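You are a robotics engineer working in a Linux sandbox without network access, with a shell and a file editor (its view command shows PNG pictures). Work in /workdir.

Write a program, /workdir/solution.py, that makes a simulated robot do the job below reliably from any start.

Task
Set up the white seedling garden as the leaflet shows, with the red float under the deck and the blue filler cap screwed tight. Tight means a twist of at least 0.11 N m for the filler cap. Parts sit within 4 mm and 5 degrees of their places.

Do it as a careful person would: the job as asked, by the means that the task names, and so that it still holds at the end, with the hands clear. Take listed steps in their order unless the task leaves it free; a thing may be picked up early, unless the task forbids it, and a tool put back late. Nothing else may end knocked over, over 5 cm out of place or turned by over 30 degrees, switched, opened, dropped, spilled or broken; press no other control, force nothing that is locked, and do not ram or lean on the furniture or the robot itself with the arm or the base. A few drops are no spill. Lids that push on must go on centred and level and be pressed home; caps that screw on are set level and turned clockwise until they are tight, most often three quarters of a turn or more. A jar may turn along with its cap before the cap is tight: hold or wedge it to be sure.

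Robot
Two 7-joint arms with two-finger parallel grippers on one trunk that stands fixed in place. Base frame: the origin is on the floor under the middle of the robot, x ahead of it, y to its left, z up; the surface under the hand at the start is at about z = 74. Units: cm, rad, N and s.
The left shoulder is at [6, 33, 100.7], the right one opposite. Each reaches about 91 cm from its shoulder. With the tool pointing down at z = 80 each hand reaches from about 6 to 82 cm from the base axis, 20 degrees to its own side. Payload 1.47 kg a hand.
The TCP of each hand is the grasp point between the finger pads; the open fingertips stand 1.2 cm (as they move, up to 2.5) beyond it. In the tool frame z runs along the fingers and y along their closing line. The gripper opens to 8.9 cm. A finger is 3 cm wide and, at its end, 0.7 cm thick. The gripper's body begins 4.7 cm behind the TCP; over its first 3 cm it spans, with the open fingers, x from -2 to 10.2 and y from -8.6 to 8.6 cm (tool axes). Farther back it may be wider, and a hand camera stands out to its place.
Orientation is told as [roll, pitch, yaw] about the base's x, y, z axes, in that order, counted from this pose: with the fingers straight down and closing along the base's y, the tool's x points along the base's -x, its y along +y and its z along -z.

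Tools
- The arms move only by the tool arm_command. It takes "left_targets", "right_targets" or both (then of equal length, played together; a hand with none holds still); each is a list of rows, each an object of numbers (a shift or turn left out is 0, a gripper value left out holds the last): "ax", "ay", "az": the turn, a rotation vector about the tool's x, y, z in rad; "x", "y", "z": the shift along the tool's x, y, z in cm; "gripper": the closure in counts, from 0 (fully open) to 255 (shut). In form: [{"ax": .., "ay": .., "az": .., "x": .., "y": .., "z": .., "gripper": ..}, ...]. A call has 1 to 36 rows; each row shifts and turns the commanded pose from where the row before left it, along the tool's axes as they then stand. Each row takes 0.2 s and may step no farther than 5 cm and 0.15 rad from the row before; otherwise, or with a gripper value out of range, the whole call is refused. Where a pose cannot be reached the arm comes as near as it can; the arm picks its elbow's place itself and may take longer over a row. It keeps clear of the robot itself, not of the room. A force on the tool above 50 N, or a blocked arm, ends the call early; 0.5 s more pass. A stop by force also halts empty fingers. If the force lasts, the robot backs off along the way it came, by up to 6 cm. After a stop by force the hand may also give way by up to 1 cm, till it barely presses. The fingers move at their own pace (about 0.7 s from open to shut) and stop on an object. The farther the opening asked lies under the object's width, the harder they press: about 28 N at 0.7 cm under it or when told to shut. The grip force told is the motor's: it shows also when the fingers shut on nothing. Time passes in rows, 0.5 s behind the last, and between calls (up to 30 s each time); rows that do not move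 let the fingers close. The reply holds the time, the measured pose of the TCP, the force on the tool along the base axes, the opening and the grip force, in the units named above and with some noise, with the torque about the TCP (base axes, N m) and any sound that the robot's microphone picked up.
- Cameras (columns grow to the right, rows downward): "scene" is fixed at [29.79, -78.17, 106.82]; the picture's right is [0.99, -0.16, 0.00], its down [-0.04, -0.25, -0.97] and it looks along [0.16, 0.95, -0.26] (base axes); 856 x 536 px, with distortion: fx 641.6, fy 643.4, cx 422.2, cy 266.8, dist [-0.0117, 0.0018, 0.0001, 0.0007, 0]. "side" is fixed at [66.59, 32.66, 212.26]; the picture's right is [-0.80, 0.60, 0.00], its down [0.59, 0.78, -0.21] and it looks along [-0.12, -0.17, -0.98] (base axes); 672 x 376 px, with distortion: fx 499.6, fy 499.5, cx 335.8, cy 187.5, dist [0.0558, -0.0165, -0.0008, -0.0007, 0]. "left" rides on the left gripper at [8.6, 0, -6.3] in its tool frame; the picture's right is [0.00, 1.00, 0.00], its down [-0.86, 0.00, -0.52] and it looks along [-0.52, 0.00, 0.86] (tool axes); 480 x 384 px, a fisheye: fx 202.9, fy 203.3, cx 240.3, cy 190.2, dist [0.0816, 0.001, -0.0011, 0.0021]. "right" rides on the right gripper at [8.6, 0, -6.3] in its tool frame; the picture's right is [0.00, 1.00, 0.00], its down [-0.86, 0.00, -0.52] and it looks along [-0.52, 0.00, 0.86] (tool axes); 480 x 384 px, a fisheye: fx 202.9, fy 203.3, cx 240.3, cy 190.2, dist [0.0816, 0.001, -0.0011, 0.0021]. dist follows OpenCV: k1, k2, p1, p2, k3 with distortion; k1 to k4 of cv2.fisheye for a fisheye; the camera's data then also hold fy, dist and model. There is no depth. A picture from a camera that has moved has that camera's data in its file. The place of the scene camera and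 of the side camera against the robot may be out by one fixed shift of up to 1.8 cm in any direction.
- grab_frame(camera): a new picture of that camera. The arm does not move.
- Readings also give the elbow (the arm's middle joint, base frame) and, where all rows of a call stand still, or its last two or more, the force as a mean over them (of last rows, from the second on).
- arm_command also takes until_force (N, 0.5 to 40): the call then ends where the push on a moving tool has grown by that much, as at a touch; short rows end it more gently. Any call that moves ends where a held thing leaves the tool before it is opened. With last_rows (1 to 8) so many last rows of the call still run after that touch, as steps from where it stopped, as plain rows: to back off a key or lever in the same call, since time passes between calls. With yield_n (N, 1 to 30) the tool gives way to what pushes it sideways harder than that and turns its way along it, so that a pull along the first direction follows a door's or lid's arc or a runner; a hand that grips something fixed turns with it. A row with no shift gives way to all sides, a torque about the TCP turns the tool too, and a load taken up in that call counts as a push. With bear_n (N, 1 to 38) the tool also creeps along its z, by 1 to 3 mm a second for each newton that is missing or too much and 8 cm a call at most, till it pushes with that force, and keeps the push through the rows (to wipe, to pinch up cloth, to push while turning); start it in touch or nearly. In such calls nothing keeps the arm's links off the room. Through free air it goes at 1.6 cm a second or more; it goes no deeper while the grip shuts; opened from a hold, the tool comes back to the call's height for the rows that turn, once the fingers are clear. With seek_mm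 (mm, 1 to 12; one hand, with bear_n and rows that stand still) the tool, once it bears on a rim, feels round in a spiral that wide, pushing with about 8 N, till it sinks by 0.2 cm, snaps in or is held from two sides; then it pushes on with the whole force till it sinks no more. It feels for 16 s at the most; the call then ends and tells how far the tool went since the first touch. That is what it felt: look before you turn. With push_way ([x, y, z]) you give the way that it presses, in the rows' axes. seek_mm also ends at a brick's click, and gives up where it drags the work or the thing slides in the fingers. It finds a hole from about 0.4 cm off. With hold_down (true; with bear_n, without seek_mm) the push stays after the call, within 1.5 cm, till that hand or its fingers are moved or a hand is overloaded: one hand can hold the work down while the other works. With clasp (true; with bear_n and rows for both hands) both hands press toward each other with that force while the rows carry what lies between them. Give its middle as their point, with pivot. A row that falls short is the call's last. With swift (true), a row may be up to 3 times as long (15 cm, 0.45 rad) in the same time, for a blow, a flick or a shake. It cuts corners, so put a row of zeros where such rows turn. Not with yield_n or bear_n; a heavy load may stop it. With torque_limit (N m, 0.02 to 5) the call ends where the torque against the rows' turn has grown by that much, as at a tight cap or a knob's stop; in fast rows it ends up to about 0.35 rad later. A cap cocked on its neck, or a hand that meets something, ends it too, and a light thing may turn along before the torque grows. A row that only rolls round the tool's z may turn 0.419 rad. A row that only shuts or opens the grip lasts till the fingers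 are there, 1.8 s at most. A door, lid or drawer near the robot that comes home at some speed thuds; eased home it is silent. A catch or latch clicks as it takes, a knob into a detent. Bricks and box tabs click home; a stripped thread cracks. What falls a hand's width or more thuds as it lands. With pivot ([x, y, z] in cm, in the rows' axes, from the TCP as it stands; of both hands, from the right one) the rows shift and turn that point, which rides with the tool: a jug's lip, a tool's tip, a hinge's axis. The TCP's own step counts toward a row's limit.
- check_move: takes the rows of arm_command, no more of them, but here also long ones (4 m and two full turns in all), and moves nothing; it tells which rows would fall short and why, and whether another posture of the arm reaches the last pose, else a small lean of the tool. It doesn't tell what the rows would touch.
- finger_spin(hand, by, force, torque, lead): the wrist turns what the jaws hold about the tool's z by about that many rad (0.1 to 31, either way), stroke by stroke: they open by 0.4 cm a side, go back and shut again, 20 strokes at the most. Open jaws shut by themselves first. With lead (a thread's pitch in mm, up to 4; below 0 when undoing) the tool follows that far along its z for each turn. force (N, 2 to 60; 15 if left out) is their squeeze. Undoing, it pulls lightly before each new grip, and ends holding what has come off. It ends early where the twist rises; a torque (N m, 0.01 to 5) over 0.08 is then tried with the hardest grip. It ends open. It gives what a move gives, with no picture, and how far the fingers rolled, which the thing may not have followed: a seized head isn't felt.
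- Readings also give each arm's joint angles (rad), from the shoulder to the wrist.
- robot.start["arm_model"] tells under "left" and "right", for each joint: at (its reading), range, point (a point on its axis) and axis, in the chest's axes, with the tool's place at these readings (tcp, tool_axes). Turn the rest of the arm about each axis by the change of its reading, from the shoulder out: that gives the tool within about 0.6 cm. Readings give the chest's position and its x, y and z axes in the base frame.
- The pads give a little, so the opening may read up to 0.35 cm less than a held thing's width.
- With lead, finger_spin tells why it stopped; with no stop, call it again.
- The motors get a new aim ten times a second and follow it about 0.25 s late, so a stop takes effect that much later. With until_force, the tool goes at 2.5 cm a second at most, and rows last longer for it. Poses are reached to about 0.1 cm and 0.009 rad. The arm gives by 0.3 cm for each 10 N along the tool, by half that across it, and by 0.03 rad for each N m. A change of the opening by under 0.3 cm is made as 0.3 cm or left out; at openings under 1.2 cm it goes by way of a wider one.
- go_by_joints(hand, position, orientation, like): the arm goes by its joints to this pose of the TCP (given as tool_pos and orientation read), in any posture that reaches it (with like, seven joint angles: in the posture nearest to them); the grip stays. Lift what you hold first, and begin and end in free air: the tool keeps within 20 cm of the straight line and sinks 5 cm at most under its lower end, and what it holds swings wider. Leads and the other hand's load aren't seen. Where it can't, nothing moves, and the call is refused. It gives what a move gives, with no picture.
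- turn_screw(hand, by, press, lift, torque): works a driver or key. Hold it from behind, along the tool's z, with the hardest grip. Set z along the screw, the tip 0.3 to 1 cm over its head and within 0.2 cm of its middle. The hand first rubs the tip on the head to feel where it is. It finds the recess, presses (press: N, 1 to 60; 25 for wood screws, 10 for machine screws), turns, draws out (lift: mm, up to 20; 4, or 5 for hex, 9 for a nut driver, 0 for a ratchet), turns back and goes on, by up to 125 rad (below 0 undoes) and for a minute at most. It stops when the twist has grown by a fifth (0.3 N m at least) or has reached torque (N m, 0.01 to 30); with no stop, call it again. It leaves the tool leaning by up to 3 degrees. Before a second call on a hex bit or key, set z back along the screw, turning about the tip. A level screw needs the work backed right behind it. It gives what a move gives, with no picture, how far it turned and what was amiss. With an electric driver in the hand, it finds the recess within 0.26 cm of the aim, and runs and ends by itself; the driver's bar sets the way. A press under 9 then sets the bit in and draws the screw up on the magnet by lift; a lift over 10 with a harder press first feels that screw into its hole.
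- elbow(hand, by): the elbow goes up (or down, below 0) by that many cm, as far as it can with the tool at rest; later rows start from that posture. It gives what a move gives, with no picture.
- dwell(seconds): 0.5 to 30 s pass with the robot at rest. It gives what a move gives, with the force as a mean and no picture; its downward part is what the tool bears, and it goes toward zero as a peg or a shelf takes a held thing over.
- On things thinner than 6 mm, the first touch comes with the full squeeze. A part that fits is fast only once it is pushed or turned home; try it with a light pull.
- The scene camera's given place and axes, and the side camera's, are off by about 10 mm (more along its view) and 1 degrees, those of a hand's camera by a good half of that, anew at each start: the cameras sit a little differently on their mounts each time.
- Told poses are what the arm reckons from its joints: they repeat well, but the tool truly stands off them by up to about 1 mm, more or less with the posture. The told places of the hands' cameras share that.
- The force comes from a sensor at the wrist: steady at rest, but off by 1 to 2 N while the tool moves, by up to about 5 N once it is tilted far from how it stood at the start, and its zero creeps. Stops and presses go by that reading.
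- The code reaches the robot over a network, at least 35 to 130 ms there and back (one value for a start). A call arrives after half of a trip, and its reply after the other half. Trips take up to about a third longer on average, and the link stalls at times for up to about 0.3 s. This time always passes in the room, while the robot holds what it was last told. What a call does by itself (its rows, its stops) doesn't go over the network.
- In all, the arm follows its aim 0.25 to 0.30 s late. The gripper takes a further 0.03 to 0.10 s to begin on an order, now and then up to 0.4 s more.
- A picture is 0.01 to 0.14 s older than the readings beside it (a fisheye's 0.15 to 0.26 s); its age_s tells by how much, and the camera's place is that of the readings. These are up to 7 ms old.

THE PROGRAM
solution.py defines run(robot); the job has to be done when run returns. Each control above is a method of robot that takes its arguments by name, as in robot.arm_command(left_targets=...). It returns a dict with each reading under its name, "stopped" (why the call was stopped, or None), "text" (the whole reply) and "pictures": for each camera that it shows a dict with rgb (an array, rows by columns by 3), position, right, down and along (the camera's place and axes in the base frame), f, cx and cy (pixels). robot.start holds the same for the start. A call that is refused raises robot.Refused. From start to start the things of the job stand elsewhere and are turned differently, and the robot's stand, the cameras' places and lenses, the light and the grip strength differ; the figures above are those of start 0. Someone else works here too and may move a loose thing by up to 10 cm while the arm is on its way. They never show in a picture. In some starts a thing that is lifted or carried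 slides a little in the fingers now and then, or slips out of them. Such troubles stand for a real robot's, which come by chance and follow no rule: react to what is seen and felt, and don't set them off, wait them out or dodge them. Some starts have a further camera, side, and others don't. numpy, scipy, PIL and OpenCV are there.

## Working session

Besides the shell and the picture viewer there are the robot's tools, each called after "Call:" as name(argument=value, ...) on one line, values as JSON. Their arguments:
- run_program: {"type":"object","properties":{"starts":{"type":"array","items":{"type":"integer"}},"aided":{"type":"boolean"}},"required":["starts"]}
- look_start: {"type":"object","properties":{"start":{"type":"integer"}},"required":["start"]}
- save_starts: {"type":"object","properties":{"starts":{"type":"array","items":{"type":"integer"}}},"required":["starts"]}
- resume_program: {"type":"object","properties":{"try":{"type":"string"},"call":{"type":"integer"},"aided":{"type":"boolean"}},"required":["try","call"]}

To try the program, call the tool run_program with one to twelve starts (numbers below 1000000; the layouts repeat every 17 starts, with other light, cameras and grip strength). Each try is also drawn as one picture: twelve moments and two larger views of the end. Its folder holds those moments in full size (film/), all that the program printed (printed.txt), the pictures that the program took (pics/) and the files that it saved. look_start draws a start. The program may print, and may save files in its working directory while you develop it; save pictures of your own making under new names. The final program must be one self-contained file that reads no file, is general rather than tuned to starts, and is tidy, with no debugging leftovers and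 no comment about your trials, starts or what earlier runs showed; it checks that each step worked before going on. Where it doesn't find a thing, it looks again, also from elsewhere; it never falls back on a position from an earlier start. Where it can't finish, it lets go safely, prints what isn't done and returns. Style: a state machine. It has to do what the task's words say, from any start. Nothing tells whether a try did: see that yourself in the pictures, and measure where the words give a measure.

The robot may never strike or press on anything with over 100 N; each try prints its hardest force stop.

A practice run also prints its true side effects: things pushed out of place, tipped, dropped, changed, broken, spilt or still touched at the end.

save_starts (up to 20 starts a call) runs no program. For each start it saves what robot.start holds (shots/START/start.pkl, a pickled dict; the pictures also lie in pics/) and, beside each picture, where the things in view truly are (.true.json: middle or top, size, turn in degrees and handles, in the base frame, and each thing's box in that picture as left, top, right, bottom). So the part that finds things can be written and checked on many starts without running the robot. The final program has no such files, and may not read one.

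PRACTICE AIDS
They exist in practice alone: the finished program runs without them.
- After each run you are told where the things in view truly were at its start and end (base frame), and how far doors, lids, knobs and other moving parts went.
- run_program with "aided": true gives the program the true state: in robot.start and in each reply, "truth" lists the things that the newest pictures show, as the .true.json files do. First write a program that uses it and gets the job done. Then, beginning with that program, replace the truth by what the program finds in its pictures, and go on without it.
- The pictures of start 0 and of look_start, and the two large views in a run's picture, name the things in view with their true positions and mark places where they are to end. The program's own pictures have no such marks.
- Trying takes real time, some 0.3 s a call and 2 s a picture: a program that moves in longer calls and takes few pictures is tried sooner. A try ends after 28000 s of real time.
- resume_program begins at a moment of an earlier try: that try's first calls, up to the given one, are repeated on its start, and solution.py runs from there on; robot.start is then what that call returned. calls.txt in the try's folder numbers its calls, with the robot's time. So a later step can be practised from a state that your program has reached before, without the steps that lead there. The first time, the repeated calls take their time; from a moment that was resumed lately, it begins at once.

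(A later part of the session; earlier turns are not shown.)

```bash
cd /workdir && cat src/e_arm.py src/f_sight.py src/g_hand.py
```

```text
# ---------------------------------------------------------------- the arms' geometry

FULL_OPENING, WRIST = 8.9, 24.7
ARM_MARGIN, HAND_MARGIN = 1.5, 0.1
ELBOW_OFFSETS = (0.0, -6.0, 6.0, -12.0, 12.0, -19.0, 19.0)


def fingertip(opening):
    """How far the fingertips stand beyond the TCP."""
    return np.sqrt(5.5 ** 2 - (opening / 2 - 0.9) ** 2) - 3.0


def finger_beads(opening):
    """Spheres (x, y, z, radius) for the fingers and their knuckles, in the tool frame."""
    tip, y = fingertip(opening), opening / 2
    rows = [(x, y + 0.35, tip - z, 0.4) for x in (-1.1, -0.4, 0.4, 1.1) for z in (0.35, 1.1)]
    rows += [(x, y + 0.7, tip - z, 0.75) for x in (-0.75, 0.75) for z in (2.2, 3.3, 4.4)]
    rows += [(0, y + 1.7, tip - 5.6, 1.5), (0, 4.0 + 0.72 * y, tip - 7.2, 1.6)]
    return np.vstack([rows, np.multiply(rows, (1, -1, 1, 1))])


PALM_BEADS = np.array(
    [(0, y, -7.1, 2.7) for y in (-2.9, 0, 2.9)] + [(0, y, -10.8, 3.2) for y in (-2.3, 2.3)]
    + [(0, y, -15, 3.9) for y in (-1.5, 1.5)]
    + [(-3.8, 0, -9.7, 2.7), (9.3, 0, -8.1, 2.4), (6.8, 0, -10, 1.1), (4.8, 0, -11.3, 1.1)])


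class Arm:
    """The kinematics and bulk of one arm, for many postures at once."""

    def __init__(self, start, side):
        model = start["arm_model"][side]
        chest = pose(start["chest position"], np.transpose(start["chest axes"]))
        self.sign = 1 if side == "left" else -1
        self.zero, self.limits = np.array(model["at"]), np.array(model["range"])
        self.points = carry(chest, model["point"])
        self.axes = unit(np.array(model["axis"]) @ chest[:3, :3].T)
        self.tip = chest @ pose(model["tcp"], turn(turn_of(np.transpose(model["tool_axes"]))))
        self.twists = np.zeros((7, 4, 4))
        self.twists[:, :3, :3] = np.cross(np.eye(3), self.axes[:, None])
        self.twists[:, :3, 3] = np.cross(self.points, self.axes)
        self.shoulder = shoulder = self.points[0]
        elbow, wrist = self.points[3], self.points[4]
        _, back, down, out, rear, across, _ = self.axes * self.sign
        self.bulk = [
            (0, shoulder - 6.5 * back, 5.5), (1, shoulder - 10 * down - 6.5 * back, 5.5),
            (1, shoulder - 19 * down, 5.0), (2, elbow - 3 * out, 5.0),
            (2, elbow - 3 * out + 7 * down, 5.0), (3, elbow + 7.5 * out, 6.3),
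            (3, wrist + 27 * rear + 7.5 * out, 5.8), (3, wrist + 27 * rear, 4.5),
            (3, wrist + 17 * rear, 4.3), (4, wrist + 7 * rear + 6 * across, 4.0),
            (4, wrist + 5.5 * across, 4.5), (4, wrist - 1.5 * across, 4.5),
            (6, carry(self.tip, (0, 0, -26)), 4.3), (6, carry(self.tip, (0, 0, -19)), 4.3)]

    def links(self, joints):
        """How each link has moved from the model's posture."""
        angles = (joints - self.zero)[..., None, None]
        links = np.eye(4) + np.sin(angles) * self.twists
        links += (1 - np.cos(angles)) * (self.twists @ self.twists)
        for k in range(1, 7):
            links[:, k] = links[:, k - 1] @ links[:, k]
        return links

    def tools(self, joints):
        return self.links(joints)[:, 6] @ self.tip

    def spheres(self, joints, hand):
        """The centres and radii of the arm's spheres, followed by those of the hand."""
        links = self.links(joints)
        centres = [links[:, k, :3, :3] @ centre + links[:, k, :3, 3] for k, centre, _ in self.bulk]
        held = carry(links[:, 6] @ self.tip, hand[:, :3])
        radii = np.r_[[radius + ARM_MARGIN for _, _, radius in self.bulk], hand[:, 3] + HAND_MARGIN]
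        return np.concatenate([np.stack(centres, axis=1), held], axis=1), radii

    def seeds(self, goals):
        """Elbow-up postures that point toward the goals."""
        away = goals[:, :3, 3] - WRIST * goals[:, :3, 2] - self.shoulder
        bearing = np.arctan2(away[:, 1], away[:, 0])
        reach = np.clip((norm(away) - 35) / 35, 0, 1)
        joints = np.tile([0.0, -0.4, 0.0, 2.2, 0.0, 1.3, 0.1], (len(goals), 1))
        joints[:, 0] = -self.sign * bearing
        return joints + reach[:, None] * np.array([0, 1.4, 0, -1.5, 0, -0.2, 0])

    def solve(self, goals, joints, offsets=None):
        """Postures that reach the goals from the given ones, and which of them do.

        With offsets, the elbow is drawn that far sideways out of the arm's upright plane.
        """
        joints = np.array(joints, float)
        sideways = unit(np.cross(UP, goals[:, :3, 3] - WRIST * goals[:, :3, 2] - self.shoulder))
        for count in range(10 if offsets is None else 22):
            links = self.links(joints)
            tools = links[:, 6] @ self.tip
            axes = np.einsum("nkij,kj->nki", links[..., :3, :3], self.axes)
            points = np.einsum("nkij,kj->nki", links[..., :3, :3], self.points) + links[..., :3, 3]
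            sine = np.cross(tools[:, :3, :3], goals[:, :3, :3], axis=1).sum(axis=2) / 2
            cosine = (np.sum(tools[:, :3, :3] * goals[:, :3, :3], axis=(1, 2)) - 1) / 2
            error = np.zeros((len(goals), 7))
            slope = np.zeros((len(goals), 7, 7))
            error[:, :3] = (goals - tools)[:, :3, 3] / 30
            error[:, 3:6] = unit(sine) * np.arctan2(norm(sine), cosine)[:, None]
            slope[..., :3] = np.cross(axes, tools[:, None, :3, 3] - points) / 30
            slope[..., 3:6] = axes
            if offsets is not None and count < 15:
                swing = np.cross(axes[:, :3], points[:, 3:4] - points[:, :3])
                slope[:, :3, 6] = np.einsum("nki,ni->nk", swing, sideways) / 120
                error[:, 6] = (offsets - np.sum((points[:, 3] - self.shoulder) * sideways, 1)) / 120
            damping = (2e-4 + 0.03 * norm(error[:, :6]))[:, None, None] * np.eye(7)
            step = np.linalg.solve(slope @ slope.swapaxes(1, 2) + damping, slope @ error[..., None])
            joints += step[..., 0] / np.maximum(1, np.abs(step[:, :6]).max(axis=1) / 0.5)
        if offsets is not None:
            joints[:, 6] = wrap(joints[:, 6])
        return joints, (norm(error[:, :6]) < 2e-3) & (self.slack(joints) > 0.12)

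    def slack(self, joints):
        """How far the postures are from a joint's limit, a straight elbow or a locked shoulder.

        Near that lock, a small move of the tool swings the elbow far out.
        """
        room = np.minimum(joints - self.limits[:, 0], self.limits[:, 1] - joints).min(axis=1)
        lock = np.hypot(joints[:, 1], np.cos(joints[:, 2]))
        return np.min([room, joints[:, 3] - 0.58, lock - 0.3], axis=0)


# ---------------------------------------------------------------- seeing

CELL = 0.5
GRID = np.stack(np.meshgrid(np.arange(15, 105, CELL), np.arange(-75, 75, CELL), indexing="ij"), -1)
TABLE_TOP = np.dstack([GRID, np.full(GRID.shape[:2], TABLE)])
DRAWS = np.random.default_rng(0).uniform(-2, 2, (1500, 12))


class Match(namedtuple("Match", "frame hits count correction spread")):
    """A fitted pose, at which so many hits were found of a count of points that should show."""

    @property
    def share(self):
        return self.hits / (self.count + 3)

    @property
    def weight(self):
        """What speaks for the pose, less what speaks against it."""
        return self.hits - 0.4 * self.count


def tint(colours):
    red, green, blue = np.moveaxis(np.log(np.maximum(colours, 0) + 6), -1, 0)
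    return np.stack([red - green, green - blue, 0.1 * (red + green + blue)], axis=-1)


class View:
    """A picture from a hand's fisheye camera."""

    def __init__(self, hand, picture):
        self.hand, self.tool = hand, hand.frame
        axes = np.transpose([picture["right"], picture["down"], picture["along"]])
        self.told = pose(picture["position"], turn(turn_of(axes)))
        self.focus = np.array([picture["f"], picture["fy"]])
        self.centre = np.array([picture["cx"], picture["cy"]])
        self.lens = np.r_[picture["dist"][::-1], 1.0]
        self.colours = cv2.GaussianBlur(picture["rgb"].astype(np.float32), (0, 0), 0.6)
        self.free = np.zeros(self.colours.shape[:2], np.uint8)
        cv2.circle(self.free, self.centre.astype(int), 228, 1, -1)
        self.free[:6] = self.free[325:] = 0
        fingers = finger_beads(hand.opening)
        centres = carry(hand.frame, fingers[:, :3])
        sizes = self.focus[0] * (fingers[:, 3] + hand.doubt) / norm(centres - self.camera[:3, 3])
        for pixel, size in zip(self.project(centres), sizes):
            cv2.circle(self.free, pixel.astype(int), int(1.15 * size), 0, -1)

    @property
    def camera(self):
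        return self.told @ self.hand.correction

    def carried(self):
        """The same picture as if it had been taken from where the hand is now."""
        view = copy(self)
        view.told = self.hand.frame @ inverse(self.tool) @ self.told
        return view

    def project(self, points, camera=None):
        camera = self.camera if camera is None else camera
        local = (points - camera[:3, 3]) @ camera[:3, :3]
        angle = np.arctan2(norm(local[..., :2]), local[..., 2])
        bent = angle * np.polyval(self.lens, angle ** 2)
        return self.centre + self.focus * unit(local[..., :2]) * bent[..., None]

    def sample(self, pixels):
        return cv2.remap(self.colours, pixels.astype(np.float32), None, cv2.INTER_CUBIC)

    def shows(self, points, scenery):
        """Which points are in the picture and hidden neither by the hand nor by the scenery."""
        pixels = np.clip(self.project(points), 0, np.subtract(self.free.shape[::-1], 1)).astype(int)
        shown = self.free[pixels[..., 1], pixels[..., 0]] > 0
        if scenery and shown.any():
            shown[shown] = ~scenery.hide(self.camera[:3, 3], points[shown])
        return shown

    def tints(self, points, scenery=None):
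        """The tints seen at a table of points, and which of the points show."""
        return tint(self.sample(self.project(points))) - self.hand.wood, self.shows(points, scenery)

    def plan(self, grid, z, scenery=None):
        return self.tints(np.dstack([grid, np.full(grid.shape[:2], z)]), scenery)

    def wood(self):
        """At which points of the table its wood shows."""
        tints, shown = self.tints(TABLE_TOP)
        return shown & (norm(tints[..., :2]) < 0.17) & (tints[..., 2] > -0.2)

    def edge_profiles(self, points, tangents, outward, looks, reach):
        """Scan across expected edges, in half pixels: their normals, where edges are, how sure."""
        pixels = self.project(points)
        along = unit(self.project(points + 0.01 * tangents) - pixels)
        normals = along[:, ::-1] * (1, -1)
        leaving = np.sum(normals * (self.project(points + 0.01 * outward) - pixels), axis=1)
        normals *= np.where(leaving < 0, -1, 1)[:, None]
        steps = np.arange(-2 * reach - 4, 2 * reach + 5) / 2
        lines = pixels[:, None] + steps[:, None] * normals[:, None]
        profile = sum(self.sample(lines + k * along[:, None]) for k in (-1, 0, 1)) / 3
        contrast = norm(profile[:, 2:] - profile[:, :-2])
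        before, peak, after = contrast[:, 2:-4], contrast[:, 3:-3], contrast[:, 4:-2]
        tints = tint(profile) - self.hand.wood
        unlike = norm(tints - looks[:, None, :3])
        step = looks[:, 3:4] * (unlike[:, 8:] - unlike[:, :-8])
        step += looks[:, 4:] * norm(tints[:, 8:] - tints[:, :-8])
        sure = np.clip(step / 0.08 - 0.3, 0, 1) * np.clip(peak / 4 - 0.3, 0, 1)
        sure *= ((peak >= before) & (peak > after)) * (0.6 + 0.4 * np.tanh(peak / 15))
        places = steps[4:-4] + 0.25 * (before - after) / np.minimum(before - 2 * peak + after, -1e-6)
        return normals, places, sure


def edge_look(colour):
    """An edge's inner colour, how much a step to that colour counts and how much any step does."""
    if colour is None:
        return 0, 0, 0, 0, 0.7
    return *COLOURS[colour], 1, 2.0 * (colour == "clear")


def opaque(solids):
    return Bodies([solid for solid in solids if solid.colour != "clear"] + [block(1, 1, 0, 1)])


def visible_edges(thing, view, scenery, alone):
    """Points, tangents, outward ways and looks of the edges that a view should show."""
    rows = []
    for part in [thing] if alone else [thing] + thing.riders:
        frame = part.frame
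        eye = carry(inverse(frame), view.camera[:3, 3])
        for edges in part.kind.edges:
            points, tangents, outward = edges.seen_from(eye)
            row = np.c_[carry(frame, points), tangents @ frame[:3, :3].T, outward @ frame[:3, :3].T,
                        np.tile(edge_look(edges.colour), (len(points), 1))]
            if part.kind.places == ROUND and not edges.painted:
                beyond = 2 * (points + 0.3 * unit(outward)) - eye
                row = row[~opaque(part.kind.solids).hide(eye, beyond)]
            rows.append(row)
    rows = np.vstack(rows)
    return np.hsplit(rows[view.shows(rows[:, :3], scenery)], (3, 6, 9))


def scan(thing, views, others, pivot, spread, widest, alone):
    """Edge profiles in all views, with how each point would shift for each unknown.

    Edges close to the camera get a blur above one, as they magnify the shape's own errors.
    """
    scenery = opaque(others + thing.solids())
    found = []
    for view in views:
        points, *rest = visible_edges(thing, view, scenery, alone)
        if len(points) < 8:
            continue
        normals, places, sure = view.edge_profiles(points, *rest, widest)
        pixels, slopes = view.project(points), []
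        for column in spread.T * 0.01:
            moved = carry(pivot @ nudge(column[:6]) @ inverse(pivot), points)
            shifted = view.project(moved, view.camera @ nudge(column[6:]))
            slopes.append(np.sum((shifted - pixels) * normals, axis=1) / 0.01)
        blur = np.maximum(1, 13 / norm(points - view.camera[:3, 3]))
        found.append((np.transpose(slopes), places, sure, blur[:, None]))
    return [np.vstack(column) for column in zip(*found)]


def vote(slopes, sure):
    """The values of the unknowns, out of many drawn, that bring most points near an edge."""
    some = slice(None, None, 1 + len(slopes) // 400)
    slopes, best = slopes[some], np.zeros(slopes.shape[1])
    for scale, width in ((1.0, 3.0), (0.25, 1.5)):
        heat = ndimage.grey_dilation(sure[some], structure=-0.3 * (np.arange(-6, 7)[None] / width) ** 2)
        heat = np.pad(np.maximum(heat, 0), ((0, 0), (1, 1)))
        draws = np.vstack([best, best + scale * DRAWS[:, :len(best)]])
        index = np.clip(np.rint(2 * draws @ slopes.T) + heat.shape[1] // 2, 0, heat.shape[1] - 1)
        scores = heat[np.arange(len(slopes)), index.astype(int)].mean(axis=1)
        best = draws[np.argmax(scores - 0.004 * np.sum(draws ** 2, axis=1))]
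    return best


def credit(thing, views, others):
    """How far the views bear a thing out by its kind's tell, from 0 to 1."""
    tell, passed = thing.kind.tell, [True] * 2
    for view in views:
        sights = unit(carry(inverse(thing.frame), view.camera[:3, 3]) - tell.points)
        tints, shown = view.tints(carry(thing.frame, tell.points)[None], opaque(others))
< truncated lines 304-424 >
... best @ inverse(middle)
        return best[np.argsort(-self.fill(best))[:count]]

# ---------------------------------------------------------------- moving a hand

CAMERA_SPOT, CAMERA_LEAN = np.array([8.65, 0.0, -6.3]), 0.544
CAMERA_SIGHT = turn((0, -CAMERA_LEAN, 0)) @ UP
GRIP_COUNTS = ((0.0, 0.6, 1.2, 2.6, 4.68, 6.81, 8.89), (255, 240, 220, 180, 120, 60, 0))
MOST_ROWS, GIVE, LOOKING_OPENING = 36, 0.06, 8.0
SLANT_CHOICES, SLANT_COSTS = np.array([0, -0.25, 0.2, -0.5]), (0, 0.2, 0.4, 3)
JOINT_REACH = np.array([1, 1, 1, 1, 0.5, 0.5, 0.2])
# Things of no known kind stand no higher than this.
CLUTTER = TABLE + 7.2


def rows_between(start, goal, step=4.0):
    """The rows of arm_command that lead straight from one pose to another."""
    spin = turn_of(inverse(start) @ goal)
    shift = start[:3, :3].T @ (goal - start)[:3, 3]
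    count = min(int(max(norm(shift) / step, norm(spin) / 0.13)) + 1, MOST_ROWS)
    values = [np.r_[turn(-spin * k / count) @ shift, spin] / count for k in range(count)]
    return [dict(zip(("x", "y", "z", "ax", "ay", "az"), row.tolist())) for row in values]


class Hand:
    """One arm with its gripper and camera."""

    def __init__(self, room, side):
        self.room, self.side, self.riders = room, side, []
        self.arm = Arm(room.readings, side)
        self.home, self.aim, self.trail = self.joints, self.frame, [self.joints]
        self.correction, self.doubt, self.wood = np.eye(4), 0.8, np.zeros(3)

    def reading(self, name):
        return np.array(self.room.readings[f"{self.side}_{name}"], float)

    @property
    def other(self):
        return self.room.hands[self.side == "left"]

    @property
    def frame(self):
        rotation = Rotation.from_euler("xyz", self.reading("orientation")).as_matrix()
        return pose(self.reading("tool_pos"), rotation @ TOOL_DOWN)

    @property
    def joints(self):
        return self.reading("joint angles")

    @property
    def opening(self):
        return float(self.reading("gripper_width"))

    @property
    def grips(self):
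        """Whether the fingers press on something."""
        return self.opening > 0.15 and self.reading("grip_force") > 5

    def beads(self, opening=None):
        return np.vstack([PALM_BEADS, finger_beads(self.opening if opening is None else opening)])

    def solids(self, joints):
        centres, radii = self.arm.spheres(joints[None], self.beads()[::2])
        return [peg(r, z - r, z + r, x, y) for (x, y, z), r in zip(centres[0], radii)]

    # Planning

    def gaps(self, joints, obstacles, spheres):
        """How far each sphere of the arm and hand keeps from the obstacles, in each posture."""
        centres, radii = self.arm.spheres(joints, spheres)
        gaps = obstacles.distance(centres) - radii
        own = len(self.arm.bulk)
        trunk = Bodies([peg(9, 0, self.arm.shoulder[2] + 6, *self.arm.shoulder[:2])])
        gaps[:, own:] = np.minimum(gaps[:, own:], trunk.distance(centres[:, own:]) - radii[own:])
        return gaps

    def postures(self, strokes, obstacles, spheres):
        """For each stroke, a row of tool poses, the cost and first posture of its best way."""
        strokes, ways = np.asarray(strokes), len(ELBOW_OFFSETS)
        goals, offsets = np.repeat(strokes, ways, axis=0), np.tile(ELBOW_OFFSETS, len(strokes))
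        near = norm(strokes[..., :3, 3] - WRIST * strokes[..., :3, 2] - self.arm.shoulder) < 72.5
        lowest = strokes[:, np.argmin(strokes[0, :, 2, 3])]
        clear = obstacles.distance(carry(lowest, spheres[:, :3])) > spheres[:, 3]
        alive = np.flatnonzero(np.repeat(near.all(axis=1) & clear.all(axis=1), ways))
        costs, first = 0.02 * np.abs(offsets), self.arm.seeds(goals[:, 0])
        joints, own = first[alive], len(self.arm.bulk)
        for k in range(goals.shape[1]):
            if not len(alive):
                break
            joints, good = self.arm.solve(goals[alive, k], joints, None if k else offsets[alive])
            if not k:
                first[alive] = joints
                costs[alive] += 0.04 * np.abs(joints - self.joints).sum(axis=1)
            gaps = self.gaps(joints, obstacles, spheres)
            cramped = np.maximum(1 - gaps[:, :own].min(axis=1) / 4, 0) ** 2
            cramped += np.maximum(1 - gaps[:, own:].min(axis=1) / 1.0, 0) ** 2
            cramped += np.maximum(1 - self.arm.slack(joints) / 0.5, 0) ** 2
            cramped += np.maximum(1 - np.abs(joints[:, 5]) / 0.4, 0) ** 2
            costs[alive] += 3 * cramped / goals.shape[1]
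            good &= gaps.min(axis=1) > 0
            alive, joints = alive[good], joints[good]
        costs[np.setdiff1d(np.arange(len(costs)), alive)] = np.inf
        best = np.argmin(costs.reshape(-1, ways), axis=1) + ways * np.arange(len(strokes))
        return costs[best], first[best]

    def swing_room(self, centre, sense, spheres, obstacles):
        """How far the tool can turn about the upright line through a point, up to half a turn."""
        joints, about = self.joints[None], pose(centre)
        for angle in sense * np.arange(1, 22) * 0.15:
            goal = about @ upright(0, 0, 0, angle) @ inverse(about) @ self.frame
            joints, good = self.arm.solve(goal[None], joints)
            if not good[0] or self.gaps(joints, obstacles, spheres).min() < 0:
                break
        return angle - sense * 0.15

    def lifted(self, joints):
        """Postures with the tool raised, and drawn in a little where the arm is stretched."""
        tool = self.arm.tools(joints[None])[0]
        inward = (self.arm.shoulder - tool[:3, 3]) * (1, 1, 0)
        inward = unit(inward) * np.clip((norm(inward) - 55) / 40, 0, 0.4)
        found = []
        for height in (4, 8, 13, 19, 26):
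            goal = pose(height * (UP + inward * (height > 4))) @ tool
            (joints,), (good,) = self.arm.solve(goal[None], joints[None])
            found += [joints] * bool(good)
        return found

    def detours(self, start, goal):
        """High postures between two others, with the elbow in all its places, and the way back."""
        middle = self.arm.tools((start + goal)[None] / 2)[0]
        spots = [(*middle[:2, 3], middle[2, 3] + 8), (42, 20 * self.arm.sign, TABLE + 40)]
        tools = np.repeat([pose(spot, middle[:3, :3]) for spot in spots], len(ELBOW_OFFSETS), 0)
        joints, _ = self.arm.solve(tools, self.arm.seeds(tools), np.tile(ELBOW_OFFSETS, 2))
        joints[:, 6] = (start[6] + goal[6]) / 2
        return [*joints[self.arm.slack(joints) > 0.12], *self.trail[-5:-1] * (not self.riders)]

    def leg(self, start, goal):
        """Postures from one to another; with a load they keep it level and on a straight line."""
        ends = self.arm.tools(np.array([start, goal]))
        count = int(norm((ends[1] - ends[0])[:3, 3]) / 12 + np.abs(goal - start)[:6].max()) + 1
        shares = np.linspace(0, 1, 1 + (count if self.riders else 1))[:, None]
        joints = start + shares * (goal - start)
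        if len(joints) > 2:
            tools, wanted = self.arm.tools(joints), ends[0] + shares[..., None] * (ends[1] - ends[0])
            for tool, between in zip(tools, wanted):
                upward = tool[:3, :3] @ unit(between[2, :3])
                tool[:] = pose(between[:3, 3], turn(np.cross(upward, UP)) @ tool[:3, :3])
            solved, good = self.arm.solve(tools[1:-1], joints[1:-1])
            joints[1:-1][good] = solved[good]
        return joints

    def sweep(self, postures):
        """The postures that the arm passes; None if the tool would stray or sag on the way."""
        passed = []
        for start, goal in zip(postures, postures[1:]):
            shares = np.linspace(0, 1, 4 + int(np.abs(goal - start) @ JOINT_REACH / 0.04))[:, None]
            passed.append(start + shares * (goal - start))
            path = self.arm.tools(passed[-1])[:, :3, 3]
            if (norm(path - path[0] - shares * (path[-1] - path[0])).max() > 15
                    or path[:, 2].min() < min(path[0, 2], path[-1, 2]) - 3.5):
                return None
        return np.vstack(passed)

    def route(self, goal):
        """The postures to stop at on the way to a goal posture."""
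        start, spheres = self.joints, self.beads()
        for load in self.riders:
            spheres = np.vstack([spheres, beads(load.solids(self.frame))])
        near, wide = self.room.obstacles(self), self.room.obstacles(self, floor=CLUTTER)
        ends = self.gaps(np.array([start, goal]), near, spheres)
        wanted = np.r_[np.zeros(len(self.arm.bulk)), np.full(len(spheres), 1.2)]
        sides = [[start] + self.lifted(start), [goal] + self.lifted(goal), self.detours(start, goal)]
        nodes = np.vstack(sides)
        side = np.repeat([0, 1, 2], [len(postures) for postures in sides])
        spans = np.abs(nodes[:, None] - nodes) @ JOINT_REACH
        places = self.arm.tools(nodes)[:, :3, 3]
        lengths, last, legs = spans + 0.3, len(sides[0]), {}

        def passable(a, b):
            legs[a, b] = self.leg(nodes[a], nodes[b])
            joints = self.sweep(legs[a, b])
            short = norm((places[a] - places[b])[:2]) < 4 and spans[a, b] < 0.3
            local = short or side[a] == side[b] < 2
            allowed = np.min([wanted] + [ends[k] - 0.3 for k in {side[a], side[b]} - {2}
                                         if local or {a, b} & {0, last}], axis=0)
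            return joints is not None and (self.gaps(joints, near if local else wide, spheres) > allowed).all()

        while True:
            _, before = dijkstra(lengths, indices=last, return_predecessors=True)
            stops = [0]
            while stops[-1] not in (last, -9999):
                stops.append(before[stops[-1]])
            if stops[-1] != last:
                raise Unreachable(f"the {self.side} arm has no clear way")
            for a, b in zip(stops, stops[1:]):
                if (a, b) not in legs and not passable(a, b):
                    lengths[a, b] = lengths[b, a] = np.inf
                    break
            else:
                return np.vstack([legs[pair][1:] for pair in zip(stops, stops[1:])])

    # Acting

    def travel(self, goal):
        """Go to a posture through free air."""
        for joints in self.route(goal):
            tool = self.arm.tools(joints[None])[0]
            angles = Rotation.from_matrix(tool[:3, :3] @ TOOL_DOWN).as_euler("xyz")
            stopped = self.room.call("go_by_joints", hand=self.side, position=tool[:3, 3].tolist(),
                                     orientation=angles.tolist(), like=joints.tolist())
            self.aim = tool
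            self.trail.append(joints)
            if stopped or self.riders and not self.grips:
                raise Setback(f"the {self.side} arm was stopped, or lost its load, on its way")

    def command(self, rows, **options):
        """Play rows; tells why they were cut short, if they were."""
        stopped = self.room.call("arm_command", **{self.side + "_targets": rows}, **options)
        if stopped or "bear_n" in options:
            self.aim = self.frame
        return stopped

    def shift(self, goal, step=4.0, **options):
        """Move the tool straight to a pose."""
        miss = inverse(self.frame) @ self.aim
        start = self.aim if norm(miss[:3, 3]) + 20 * norm(turn_of(miss)) < 0.25 else self.frame
        self.aim = goal
        return self.command(rows_between(start, goal, step), **options)

    def swing(self, centre, angle, step, **options):
        """Turn the tool about the upright line through a point."""
        count = min(int(abs(angle) / step) + 1, MOST_ROWS)
        row = dict(zip(("ax", "ay", "az"), (self.frame[2, :3] * angle / count).tolist()))
        pivot = carry(inverse(self.frame), centre).tolist()
        self.aim = upright(*centre, angle) @ pose(-centre) @ self.aim
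        return self.command([row] * count, pivot=pivot, **options)

    def bearing(self, force):
        """The options that make the tool push straight down with a force."""
        return {"bear_n": force, "push_way": (-self.frame[2, :3]).tolist()}

    def twist(self, centre):
        """The mean torque on the tool about the upright line through a point."""
        self.room.call("dwell", seconds=0.5)
        lever = (self.frame[:3, 3] - centre) / 100
        return (self.reading("torque") + np.cross(lever, self.reading("wrist_force")))[2]

    def press(self, force, **options):
        self.command([{"z": 0.0}] * 4, **self.bearing(force), **options)

    def ease(self):
        """Take the strain of a push off the arm, so that it won't sink when the fingers open."""
        self.command(rows_between(self.frame, raised(self.frame, GIVE * self.reading("wrist_force")[2])))
        self.aim = self.frame

    def set_opening(self, opening):
        self.command([{"gripper": int(round(np.interp(opening, *GRIP_COUNTS)))}])

    def picture(self):
        self.room.call("dwell", seconds=0.5)
        return View(self, self.room.robot.grab_frame(camera=self.side)["pictures"][self.side])

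    def look_at(self, point, distance, bearing, slant):
        """Take a picture of a point, looking along about this bearing and this far off upright."""
        tools = []
        for heading, lean in product(bearing + np.array([0, -0.3, 0.3]), slant + SLANT_CHOICES):
            rotation = turn(heading * UP) @ turn((0, CAMERA_LEAN - lean, 0)) @ TOOL_DOWN
            tools.append([pose(point - rotation @ (CAMERA_SPOT + distance * CAMERA_SIGHT), rotation)])
        obstacles = self.room.obstacles(self, floor=CLUTTER)
        costs, joints = self.postures(tools, obstacles, self.beads(FULL_OPENING) + (0, 0, 0, 1.5))
        scenery = opaque(self.room.scenery())
        costs += [4 * scenery.hide(carry(tool, CAMERA_SPOT), point)[0] for tool, in tools]
        costs += np.tile(SLANT_COSTS, 3)
        if np.isinf(costs.min()):
            raise Unreachable(f"the {self.side} camera can't be brought into place")
        self.travel(joints[np.argmin(costs)])
        if self.opening < LOOKING_OPENING - 0.3:
            self.set_opening(LOOKING_OPENING)
        return self.picture()

    def look_round(self, point, distance, bearings, slant=0.55):
        """Pictures of a point from each of the bearings that the hand can take."""
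        views = []
        for bearing in bearings:
            with suppress(Unreachable):
                views.append(self.look_at(np.array(point), distance, bearing, slant))
        return views

    def rest(self):
        """Go out of the other hand's way."""
        y = min(32, self.room.wall - 22) if self.side == "left" else -46
        if norm(self.frame[:3, 3] - (30, y, 114)) > 2:
            tools = [[upright(30, y, 114, yaw) @ pose(rotation=TOOL_DOWN)] for yaw in range(6)]
            costs, joints = self.postures(tools, self.room.obstacles(self), self.beads())
            self.travel(joints[np.argmin(costs)])
        self.home = self.joints
```

```bash
cd /workdir && cat src/h_room.py
```

```text
# ---------------------------------------------------------------- the room as it is known

WALL_BEHIND_EDGE = 3.0
STANDING = pose((0, 0, TABLE))
FOUND, FAINT = 0.4, 0.3
# How far a part may be off in the fingers: if it has kept its place, if it is long, if it has slid.
HELD = np.array([0.06, 0.04, 0.06, 0.003, 0.006, 0.003])
HELD_LONG = np.array([0.08, 0.06, 0.15, 0.015, 0.03, 0.006])
SLID = np.array([0.5, 0.0, 0.5, 0.0, 0.11, 0.0])
# Room kept free for tall things until they have been found.
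UNSURVEYED = [block(200, 300, 0, TABLE + 20, x=125), block(200, 300, 0, TABLE + 28, x=168)]


def standing(doubt):
    """The spread of a thing that stands where it is thought to, give or take the doubt."""
    return np.array([doubt, doubt, 0, 0, 0, 0.06 * doubt])


def loose(kind, doubt):
    """The spread, in its own axes, of a thing that may be off in every way."""
    swing = doubt / max(norm(beads(kind.solids)[:, :3].std(axis=0)), 2) / 2
    return np.array([doubt, doubt, doubt, swing, swing, swing * (kind.places < ROUND)])


def with_mount(shift, share=1.0):
    """The spread of a standing thing's place together with that of a camera's mount."""
    return np.diag([shift, shift, 0, 0, 0, 0.06 * shift] + [0.4 * share] * 3
                   + [0.01 * share] * 3)[:, [0, 1, 5, 6, 7, 8, 9, 10, 11]]


def likest_turn(kind, yaw):
    """The nearest turn about its z after which a thing of the kind looks the same."""
    return yaw - wrap(yaw, 2 * np.pi / kind.places) * (kind.places < ROUND)


def is_at(thing, frame):
    """Whether the thing has the given place, or one that looks the same."""
    alike = likest_turn(thing.kind, yaw_of(inverse(frame) @ thing.frame))
    moved = carry(frame @ upright(0, 0, 0, alike) @ inverse(thing.frame), thing.outline)
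    return norm(moved - thing.outline).max() < 0.6


def fit_from(frames, thing, views, others, spread, pivot=None):
    """The best match of a thing that is fitted from each of the frames. Nothing is changed."""
    believed, matches = thing.frame, []
    for thing.frame in frames:
        about = pose(thing.middle, thing.frame[:3, :3]) if pivot is None else pivot
        matches.append(fit(thing, views, others, spread, about))
    thing.frame = believed
    return max(matches, key=lambda match: match.weight)


class Room:
    """The robot, its latest readings and the things that it has found or misses."""

    def __init__(self, robot):
        self.robot, self.readings = robot, robot.start
        self.left, self.right = self.hands = [Hand(self, side) for side in HANDS]
        self.things, self.placed, self.missing, self.unknown = [], {}, {}, UNSURVEYED
        self.tank = self.top = self.bare = None
        views = [View(hand, robot.start["pictures"][hand.side]) for hand in self.hands]
        for view in views:
            tints, shown = view.plan(GRID[50:130:2, 50:240:2], TABLE)
            wooden = shown & (norm(tints[..., :2] - (0.27, 0.38)) < 0.2)
            view.hand.wood = np.median(tints[wooden], axis=0)
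        self.first_views = views
        self.find_table(views[:1])

    def call(self, control, **arguments):
        """Use one of the robot's controls; tells why it was stopped, if it was."""
        self.readings = getattr(self.robot, control)(**arguments)
        return self.readings["stopped"]

    def seat_of(self, step):
        return self.placed[step.base].frame @ step.seat if step.base else step.seat

    def scenery(self, but=()):
        """The solids of all known things but the given ones."""
        return [solid for thing in self.things if thing not in but
                for solid in placed(thing.frame, thing.kind.solids)]

    def obstacles(self, hand, but=(), later=False, floor=TABLE):
        """All that a hand and its load must keep clear of, now or once the other is at rest."""
        room = [block(400, 400, 0, TABLE), block(200, 300, 0, floor, x=115),
                block(400, 100, 0, 300, y=self.wall + 50), *self.unknown]
        for thing, haunts in self.missing.items():
            more = 10 * bool(thing.riders)
            room += [solid._replace(half=solid.half + (more, more, 0), radius=solid.radius + more)
                     for frame in haunts for solid in placed(frame, thing.solids(thing.frame))]
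        other = hand.other.solids(hand.other.home if later else hand.other.joints)
        return Bodies(room + other + self.scenery([*but, *hand.riders]))

    def is_free(self, thing, margin):
        """Whether the thing's core keeps so far from all other things."""
        others = Bodies(self.scenery(thing.group()) + [block(1, 1, 0, 1)])
        return others.distance(beads(thing.solids())[:, :3]).min() > margin

    def find_table(self, views):
        """Find the table top's extent, where the wood's colour ends; the wall is at its left."""
        evidence = sum(view.wood() - 0.4 * view.shows(TABLE_TOP, None) for view in views)
        left = 200 + np.argmax(np.cumsum(evidence[60:120, 200:].sum(axis=0)))
        depth = np.cumsum(evidence[:, left - 40:left - 4].sum(axis=1))
        front, back = np.argmin(depth[:80]), np.argmax(depth)
        self.top = np.array([GRID[[front, back], 0, 0], GRID[0, [0, left], 1]])

    def map_strangers(self, views):
        """Note how far each point of the table is from its edge and from things of no known kind."""
        bare = sum(view.wood() for view in views) + (Bodies(self.scenery()).distance(TABLE_TOP) < 2)
        inside = np.all((GRID > self.top[:, 0]) & (GRID < self.top[:, 1]), axis=-1)
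        self.bare = ndimage.distance_transform_edt(bare * inside, CELL)

    def free_spots(self, part, radius):
        """A few points of the table that have this much room for the part, the handiest first."""
        points = TABLE_TOP[::4, ::4]
        known = Bodies(self.scenery([part])).distance(points + UP)
        spare = np.minimum(self.bare[::4, ::4] - 2, known) - radius
        merit = np.minimum(spare, 7) - 0.1 * norm(points[..., :2] - (45, 0))
        peaks = (merit == ndimage.maximum_filter(merit, 5)) & (spare > 1)
        return points[peaks][np.argsort(-merit[peaks])][:5]

    @property
    def wall(self):
        return self.top[1, 1] + WALL_BEHIND_EDGE

    def floors(self):
        """The heights and areas of the places that a part may lie on: the table and the tank."""
        floors = [(TABLE, self.top + (2, -2))]
        if self.tank in self.things:
            covered = any(rider.kind is DECK for rider in self.tank.riders)
            reach = np.abs(self.tank.frame[:2, :2]) @ (15, 5.5)
            floors.append((TABLE + (LEDGE + PLATE if covered else FLOOR),
                           self.tank.frame[:2, 3:] + np.outer(reach, (-1, 1))))
        return floors

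    def look(self, point, distance, bearings=(-1, 0, 1), slant=0.55, ahead=None):
        """Pictures of a point from several sides, by the nearest free hand that can take them."""
        views = []
        hands = sorted(self.hands, key=lambda hand: norm(hand.frame[:3, 3] - point))
        for farther, hand in product((0, 12), hands):
            if len(views) < 2 and not hand.riders:
                if not hand.other.riders:
                    hand.other.rest()
                middle = np.arctan2(*(point - hand.arm.shoulder)[1::-1]) if ahead is None else ahead
                views += hand.look_round(point, distance + farther, middle + np.array(bearings), slant)
        return views

    # Measuring what is where it should be

    def refit(self, thing, views, doubt):
        """Measure where a thing is, first with what it stands on; what isn't there is missed."""
        root = thing.root()
        for each, spread in [(root, standing(doubt))] + [(thing, standing(0.1))] * (thing is not root):
            others, pivot = self.scenery(each.group()), pose(each.middle)
            match = fit(each, views, others, spread, pivot, alone=each is not root)
            if match.share > FOUND:
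                each.frame = match.frame
            latest = fit(each, views[-1:], others, standing(0.05), pivot)
            if latest.share < FAINT and latest.count > 20:
                self.miss(each)
                raise Setback(f"the {each.name} isn't where it was")

    def is_seated(self, part, views):
        """Whether the views show the part at its seat rather than anywhere near it."""
        others, pivot = self.scenery(part.group()), pose(part.middle, part.frame[:3, :3])
        seated, best = (fit(part, views, others, loose(part.kind, doubt), pivot, alone=True)
                        for doubt in (0.06, 0.5))
        share = max(seated.share, best.share * is_at(part, best.frame))
        return share > max(part.kind.least, best.share - 0.15)

    def orient(self, thing, views, spread):
        """Settle which way round a nearly symmetrical thing stands."""
        frames = thing.frame, thing.frame @ upright(0, 0, 0, np.pi)
        thing.frame = fit_from(frames, thing, views, self.scenery([thing]), spread).frame

    def calibrate(self, hand, deck, views, deck_doubt, mount_doubt=1.0):
        """Find how the hand's camera truly sits, from views of the deck from several sides."""
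        views = [view for view in views if view.hand is hand]
        spread = with_mount(deck_doubt, mount_doubt)
        for batch in [[view] for view in views] + [views]:
            if batch is views:
                spread = with_mount(0.1, 0.3)
            match = fit(deck, batch, self.scenery([deck]), spread)
            if match.share > 0.6:
                deck.frame, hand.correction, spread = match.frame, match.correction, match.spread
        if match.share < 0.6:
            raise Setback(f"the {hand.side} camera's pictures of the deck don't agree")
        hand.doubt = 0.2

    # Finding what isn't

    def miss(self, thing, *haunts):
        """Take a thing out of the room, and note the frames at which it may yet be."""
        thing.mount(None)
        self.things = [other for other in self.things if other not in thing.group()]
        self.missing[thing] = haunts or [thing.frame]

    def take_stock(self, views):
        """Miss the loose parts that the views should show and don't."""
        for thing in self.things:
            if thing.kind.grips and not thing.base:
                match = fit(thing, views, self.scenery([thing]), standing(0.2), pose(thing.middle))
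                if match.count > 60 and match.share < FAINT:
                    self.miss(thing)

    def find(self, thing, views, area, rest=STANDING, yaws=None, tries=5):
        """Ratings and frames of the places where a thing like this one seems to rest."""
        others, believed, found = self.scenery(thing.group()), thing.frame, []
        doubt = 0.5 if thing.kind.places == ROUND else 1.0
        turns = thing.kind.places < ROUND or rest[2, 2] ** 2 < 0.9
        spread = np.array([doubt, doubt, 0, 0, 0, 0.08 * turns])
        for thing.frame, score in spot(thing, views, others, rest, area, yaws):
            if tries and self.is_free(thing, -0.05):
                match, tries = fit(thing, views, others, spread, pose(thing.middle)), tries - 1
                if match.share > FOUND and match.hits > 20:
                    found.append((match.share * score ** 0.3, match.frame))
        thing.frame = believed
        return sorted(found, key=lambda pair: -pair[0])

    def add(self, make, views, count=1, area=None, **options):
        """Find so many things of a sort standing on the table; tells those that weren't found."""
        wanted = [make() for _ in range(count)]
        area = self.top + (2, -2) if area is None else area
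        for _, frame in self.find(make(), views, area, tries=6 + 2 * count, **options):
            if wanted:
                wanted[0].frame = frame
                if self.is_free(wanted[0], 0.2):
                    self.things += wanted.pop(0).group()
        return wanted

    def pin_down(self, thing, views):
        """Measure how a thing lies about where it is thought to be; tells whether it is there."""
        kind, others = thing.kind, self.scenery(thing.group())
        hull = Hull(kind, views, others, thing.middle) if kind.pinches else None
        starts = [thing.frame, *hull.guesses(12)] if hull else [thing.frame]
        free = fit_from(starts, thing, views, others, loose(kind, 0.4))
        centre, rests = carry(inverse(thing.frame), thing.middle), []
        for thing.frame in thing.frame, free.frame:
            floor = min((floor for floor, _ in self.floors()), key=lambda floor: abs(floor - thing.floor))
            for lean in {0, *kind.leans}:
                step = 0.52 if 0 < lean < INVERTED else 7 if kind.places == ROUND else np.pi
                for yaw in yaw_of(thing.frame) + np.arange(0, 6, step):
                    frame = upright(0, 0, 0, yaw) @ resting(kind, lean, floor)
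                    rests.append(pose((*(thing.middle - carry(frame, centre))[:2], 0)) @ frame)
        level = fit_from(rests, thing, views, others, np.array([0.6, 0.6, 0, 0, 0, 0.13]), pose(thing.middle))
        match = free if free.weight > level.weight + 0.08 * level.count else level
        roll = np.arctan2(-match.frame[2, 1], -match.frame[2, 0]) * (match is free)
        thing.frame = match.frame @ upright(0, 0, 0, likest_turn(kind, roll))
        return match.share > kind.least + 0.1 and (not hull or hull.admits(thing))

    def refind(self, thing, views, tried):
        """Look for a missing thing in the views, and make sure of it from close by.

        tried lists the points at which it has been looked for in vain.
        """
        others, guesses = self.scenery(thing.group()), []
        for (floor, area), lean in product(self.floors(), {0, *thing.kind.leans}):
            rest = resting(thing.kind, lean, floor)
            guesses += self.find(thing, views, area, rest, tries=3)
            propped = spot(thing, views, others, raised(rest, 1.5), area)[:2] if thing.kind.pinches else []
            guesses += [(0.3 * score, frame) for frame, score in propped if score > 0.3]
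        for frame in self.missing[thing]:
            near = fit_from([frame, raised(frame, 1.2)], thing, views, others, loose(thing.kind, 0.6))
            guesses += [(near.share, near.frame)] * int(near.share > FOUND)
        most = len(tried) + 2
        for _, thing.frame in sorted(guesses, key=lambda pair: -pair[0]):
            if len(tried) < most and all(norm(thing.middle - point) > 3 for point in tried):
                tried.append(thing.middle)
                close = self.look(thing.middle, 42 if thing.riders else 22)
                there = self.pin_down(thing, close + views[-3:])
                stayed = any(norm((thing.frame - frame)[:3, 3]) < 2 for frame in self.missing[thing])
                if there and (stayed or self.is_free(thing, -0.3)):
                    del self.missing[thing]
                    self.things += thing.group()
                    return
```

```bash
cd /workdir && cat src/i_plan.py
```

```text
# ---------------------------------------------------------------- the leaflet's steps

# A part goes to its seat on the part of an earlier step, its base. It comes in from lead above
# the seat. It is pressed home with push, after feeling round by seek if it lands on a rim. Where
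# the fingers don't fit it is let go at drop above the seat, and from up to fall if it has slid.
# A long part hides its base from the hand's camera.
Step = namedtuple("Step", "name kind base seat lead push seek drop fall long",
                  defaults=(0, 0, 0, 0, False))
PLACES = ("at the float's end", "in the middle", "at the cap's end")


def in_holes(kind, z, lead, **options):
    return [Step(f"{kind.name} {place}", kind, "deck", pose((x, HOLE_Y, z)), lead, **options)
            for place, x in zip(PLACES, HOLE_XS)]


STAGES = [
    [Step("float", FLOAT, "tank", pose((STEM_X, HOLE_Y, FLOOR)), 1.7, drop=0.1, fall=1.5)],
    [Step("deck", DECK, "tank", pose((0, 0, LEDGE)), 2.7, push=6, long=True)],
    [Step("filler cap", CAP, "deck", pose((NECK_X, HOLE_Y, 0.65)), 1.6, push=7, seek=4, drop=0.7)],
    in_holes(CUP, PLATE - 3.75, 3.75, drop=0.8, fall=3.0),
    in_holes(PLUG, PLATE - 3.35, 4.6, drop=0.7, fall=6.0),
    in_holes(DOME, PLATE + 0.4, 3.0, push=7, seek=4),
    [Step(kind.name, kind, "deck", upright(x, RAIL_Y, 0.7, np.pi / 2), 1.2, push=5)
     for kind, x in zip(MARKERS, HOLE_XS)],
    [Step(f"post {place}", POST, "tank", pose((x, 0, 3.0)), 3.5, push=8, seek=4)
     for place, x in zip(PLACES[::2], (-SOCKET_X, SOCKET_X))],
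    [Step("lamp bar", BAR, "tank", pose((0, 0, 18.3)), 1.7, push=8, seek=4, long=True)]]


def aside(kind, seat):
    """A step of no stage, that puts a part down so that it can be gripped anew."""
    return Step(kind.name, kind, None, seat, 0, drop=0.1, fall=5.0)


def places_aside(room, part):
    """Steps that stand or lay the part on a free spot of the table, the steadier way first."""
    kind, steps = part.kind, []
    for lean in (0, LYING)[:len(kind.leans)] if 0 in kind.leans else (LYING, 0):
        model = Thing(kind, resting(kind, lean, TABLE))
        rest = pose(model.middle * (-1, -1, 0)) @ model.frame
        for x, y, _ in room.free_spots(part, norm((model.outline - model.middle)[:, :2]).max()):
            steps += [aside(kind, pose((x, y, 0)) @ spin @ rest) for spin in spins(4 if lean else 1)]
    return steps


# ---------------------------------------------------------------- choosing a grip

# A tool that is tilted about its closing line reaches farther, and can stand a lying part up.
# Above zero the camera is on top.
TILTS = (0.0, 0.15, -0.15, 0.3, -0.3, 0.38, -0.38, 0.45, -0.45, 0.52, 0.6, 0.69, 0.78, 0.9)
RIGHTING_TILTS = (0.0, 0.3, -0.3, 0.6, -0.6, 0.8, 1.0, 1.15)
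# To press on a part: the tool's tilt, and how far from their middle the shut fingers touch it.
PRESSES = [(0, 1.1), (0, -1.1)] + [(tilt, 1.3 * np.sign(tilt)) for tilt in TILTS]
PICK_RISE, RELEASE_ROOM, SLIDES = 9.0, 0.8, (5.0, 10.0, 16.0)
LEANING, TOPPLED = 0.12, 0.6

# hold is the tool's pose in the part's frame. With a slide, the part is only drawn so far. Once
# a plan is under way, the hand may come closer to things by leeway than it was planned to.
Plan = namedtuple("Plan", "part step hand grip hold slide leeway", defaults=(None, 0))
# A straight way down to a part, or a seat, at frame; joints is the posture at its top.
Way = namedtuple("Way", "cost frame joints")


def hold_of(grip, tilt):
    """The tool's pose with the fingers' lowest corner at the grip's point."""
    level = unit(np.cross(grip.closing, UP))
    heading = np.c_[level, grip.closing, np.cross(level, grip.closing)]
    rotation = heading @ turn((0, tilt, 0)) @ TOOL_DOWN
    tip = grip.point + heading @ (-0.85 * np.sin(tilt), 0, 1.5 * abs(np.sin(tilt)))
    return pose(tip - fingertip(grip.width) * rotation[:, 2], rotation)


def holds_for(part):
    """The costs, grips and holds with which a part can be taken as it stands, leans or lies."""
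    lean = lean_of(part.frame)
    holds = [(3 * abs(tilt) + grip.cost, grip, hold_of(grip, tilt))
             for tilt in TILTS for grip in part.kind.grips if lean < TOPPLED]
    for grip in part.kind.pinches if lean > LEANING else []:
        waist, closing = carry(part.frame, grip.point), part.frame[:3, :3] @ grip.closing
        deep = np.clip(waist[2] - part.floor - 0.25, -0.1, 1.2)
        for depth, sign, tilt in product({deep, min(deep, 0.3)}, (1, -1), RIGHTING_TILTS):
            if abs(closing[2]) < 0.55:
                pinch = grip._replace(point=waist - depth * UP, closing=sign * closing)
                hold = inverse(part.frame) @ hold_of(pinch, tilt)
                slant = 1.5 * np.arccos(np.clip(-hold[2, 2], -1, 1)) ** 2 + 2 * max(0, -hold[2, 0])
                holds.append((grip.cost + 2 * (deep - depth + 1) + abs(tilt) + slant, grip, hold))
    return sorted(holds, key=lambda option: option[0])


def descent(rise):
    return np.outer((1, 0.6, 0.3, 0), rise * UP)


def best_way(plan, frames, path, openings, obstacles):
    """The best of the frames, all alike, at which the hand can follow a path with its hold.

    On the neck, the cap needs a little room to turn anticlockwise and much to turn clockwise.
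    """
    strokes = [[pose(offset) @ frame @ plan.hold for offset in path] for frame in frames]
    spheres = np.vstack([PALM_BEADS] + [finger_beads(opening) for opening in openings])
    costs, joints = plan.hand.postures(strokes, obstacles, spheres - (0, 0, 0, plan.leeway))
    if plan.part.kind is CAP and frames[0][2, 3] > TABLE + LEDGE:
        free = np.cumprod([np.roll(np.isfinite(costs), k) for k in range(-1, 9)], axis=0)
        costs += np.where(free[3], 0.4 * np.sum(free == 0, axis=0), np.inf)
    best = np.argmin(costs)
    return Way(costs[best], frames[best], joints[best])


def likenesses(kind, frame):
    """The frames at which a thing looks the same to a hand that comes from above."""
    return [frame @ spin for spin in spins(kind.places if abs(frame[2, 2]) > np.cos(TOPPLED) else 1)]


def way_to_part(plan, obstacles):
    path = descent(PICK_RISE)
    if plan.slide is not None:
        path = np.vstack([path, plan.slide / 2, plan.slide + path[::-2]])
    frames = likenesses(plan.part.kind, plan.part.frame)
    return best_way(plan, frames, path, (plan.grip.opening, plan.grip.width), obstacles)


def way_to_seat(plan, obstacles):
    step, seat = plan.step, plan.hand.room.seat_of(plan.step)
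    rise = max(step.lead + 3, step.drop + 2, TABLE + RIM + 3 - seat[2, 3]) - step.drop
    frames = likenesses(step.kind, raised(seat, step.drop))
    return best_way(plan, frames, descent(rise), [plan.grip.width + RELEASE_ROOM], obstacles)


def plan_for(room, part, step):
    """The hand and hold that serve best both to take the part and to seat it, or None."""
    if step.base and 0 in part.kind.leans and lean_of(part.frame) > TOPPLED:
        return None
    best, least = None, np.inf
    obstacles = {hand: room.obstacles(hand, [part], later=True) for hand in room.hands}
    for (cost, grip, hold), hand in product(holds_for(part), room.hands):
        plan = Plan(part, step, hand, grip, hold)
        cost += max(0, -hand.arm.sign * part.frame[1, 3]) / 20
        for way in (way_to_part, way_to_seat):
            cost += way(plan, obstacles[hand]).cost if cost + 0.5 < least else np.inf
        if cost < least:
            best, least = plan, cost
    return best


def plan_from(frame, room, part, steps):
    """Whether the part could be taken to one of the steps' seats if it were at the frame."""
    start, part.frame = part.frame, frame
    found = any(plan_for(room, part, step) for step in steps)
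    part.frame = start
    return found


def plan_to_slide(room, part, helps):
    """A plan to slide a part over the table, under the shut fingers, to a frame that helps."""
    start, outline = part.frame, part.outline[::5]
    others = Bodies(room.scenery([part]) + [block(2 * room.top[0, 0] + 4, 400, 0, 300)])
    obstacles = {hand: room.obstacles(hand, [part], later=True) for hand in room.hands}
    top = np.r_[part.middle[:2], outline[:, 2].max()]
    headings = [upright(0, 0, 0, yaw_of(start)) @ spin for spin in spins(4)]
    for length, bearing in product(SLIDES, np.pi + np.array([0, -0.5, 0.5, -1, 1, -1.6, 1.6])):
        slide, best, least = length * turn(bearing * UP)[:, 0], None, np.inf
        gaps = others.distance(outline + np.linspace(0, slide, int(4 * length))[:, None]).min(axis=1)
        if gaps.min() < min(gaps[0], 0.5) - 0.2 or not helps(pose(slide) @ start):
            continue
        for hand, (tilt, corner), heading in product(room.hands, PRESSES, headings):
            grip = Grip(top - corner * heading[:3, 0], heading[:3, 1], 0, 0)
            plan = Plan(part, None, hand, grip, inverse(start) @ hold_of(grip, tilt), slide)
            cost = 3 * abs(tilt) + abs(corner)
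            cost += way_to_part(plan, obstacles[hand]).cost if cost < least else np.inf
            if cost < least:
                best, least = plan, cost
        if best:
            return best
    return None


def plan_to_draw(room, part, steps):
    """A plan to slide a flat or fallen part to where it can be taken, or None."""
    if (part.kind in (CAP, BAR) or lean_of(part.frame) > TOPPLED) and part.floor < TABLE + 0.3:
        return plan_to_slide(room, part, lambda frame: plan_from(frame, room, part, steps))
    return None


def plan_to_clear(room, part):
    """A plan to slide the lamp bar away from a part that lies close by it, or None."""
    def is_clear(frame):
        return Bodies(placed(frame, BAR.solids)).distance(part.outline).min() > 5

    for bar in room.things:
        if bar.kind is BAR and bar is not part and not bar.base and not is_clear(bar.frame):
            return plan_to_slide(room, bar, is_clear)
    return None


def plans_for(room, options):
    """Plans, or None in their stead, for pairs of a step and a part; the most direct come first."""
    yield from (plan_for(room, part, step) for step, part in options)
    yield from (plan_to_draw(room, part, [step]) for step, part in options)
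    for step, part in options:
        asides = places_aside(room, part)
        for plan in filter(None, (plan_for(room, part, target) for target in asides)):
            righted = [other for other in asides if lean_of(other.seat) < lean_of(plan.step.seat) - 1]
            if plan_from(plan.step.seat, room, part, [step] + righted * (0 in part.kind.leans)):
                yield plan
        yield plan_to_draw(room, part, asides)
        yield plan_to_clear(room, part)
```

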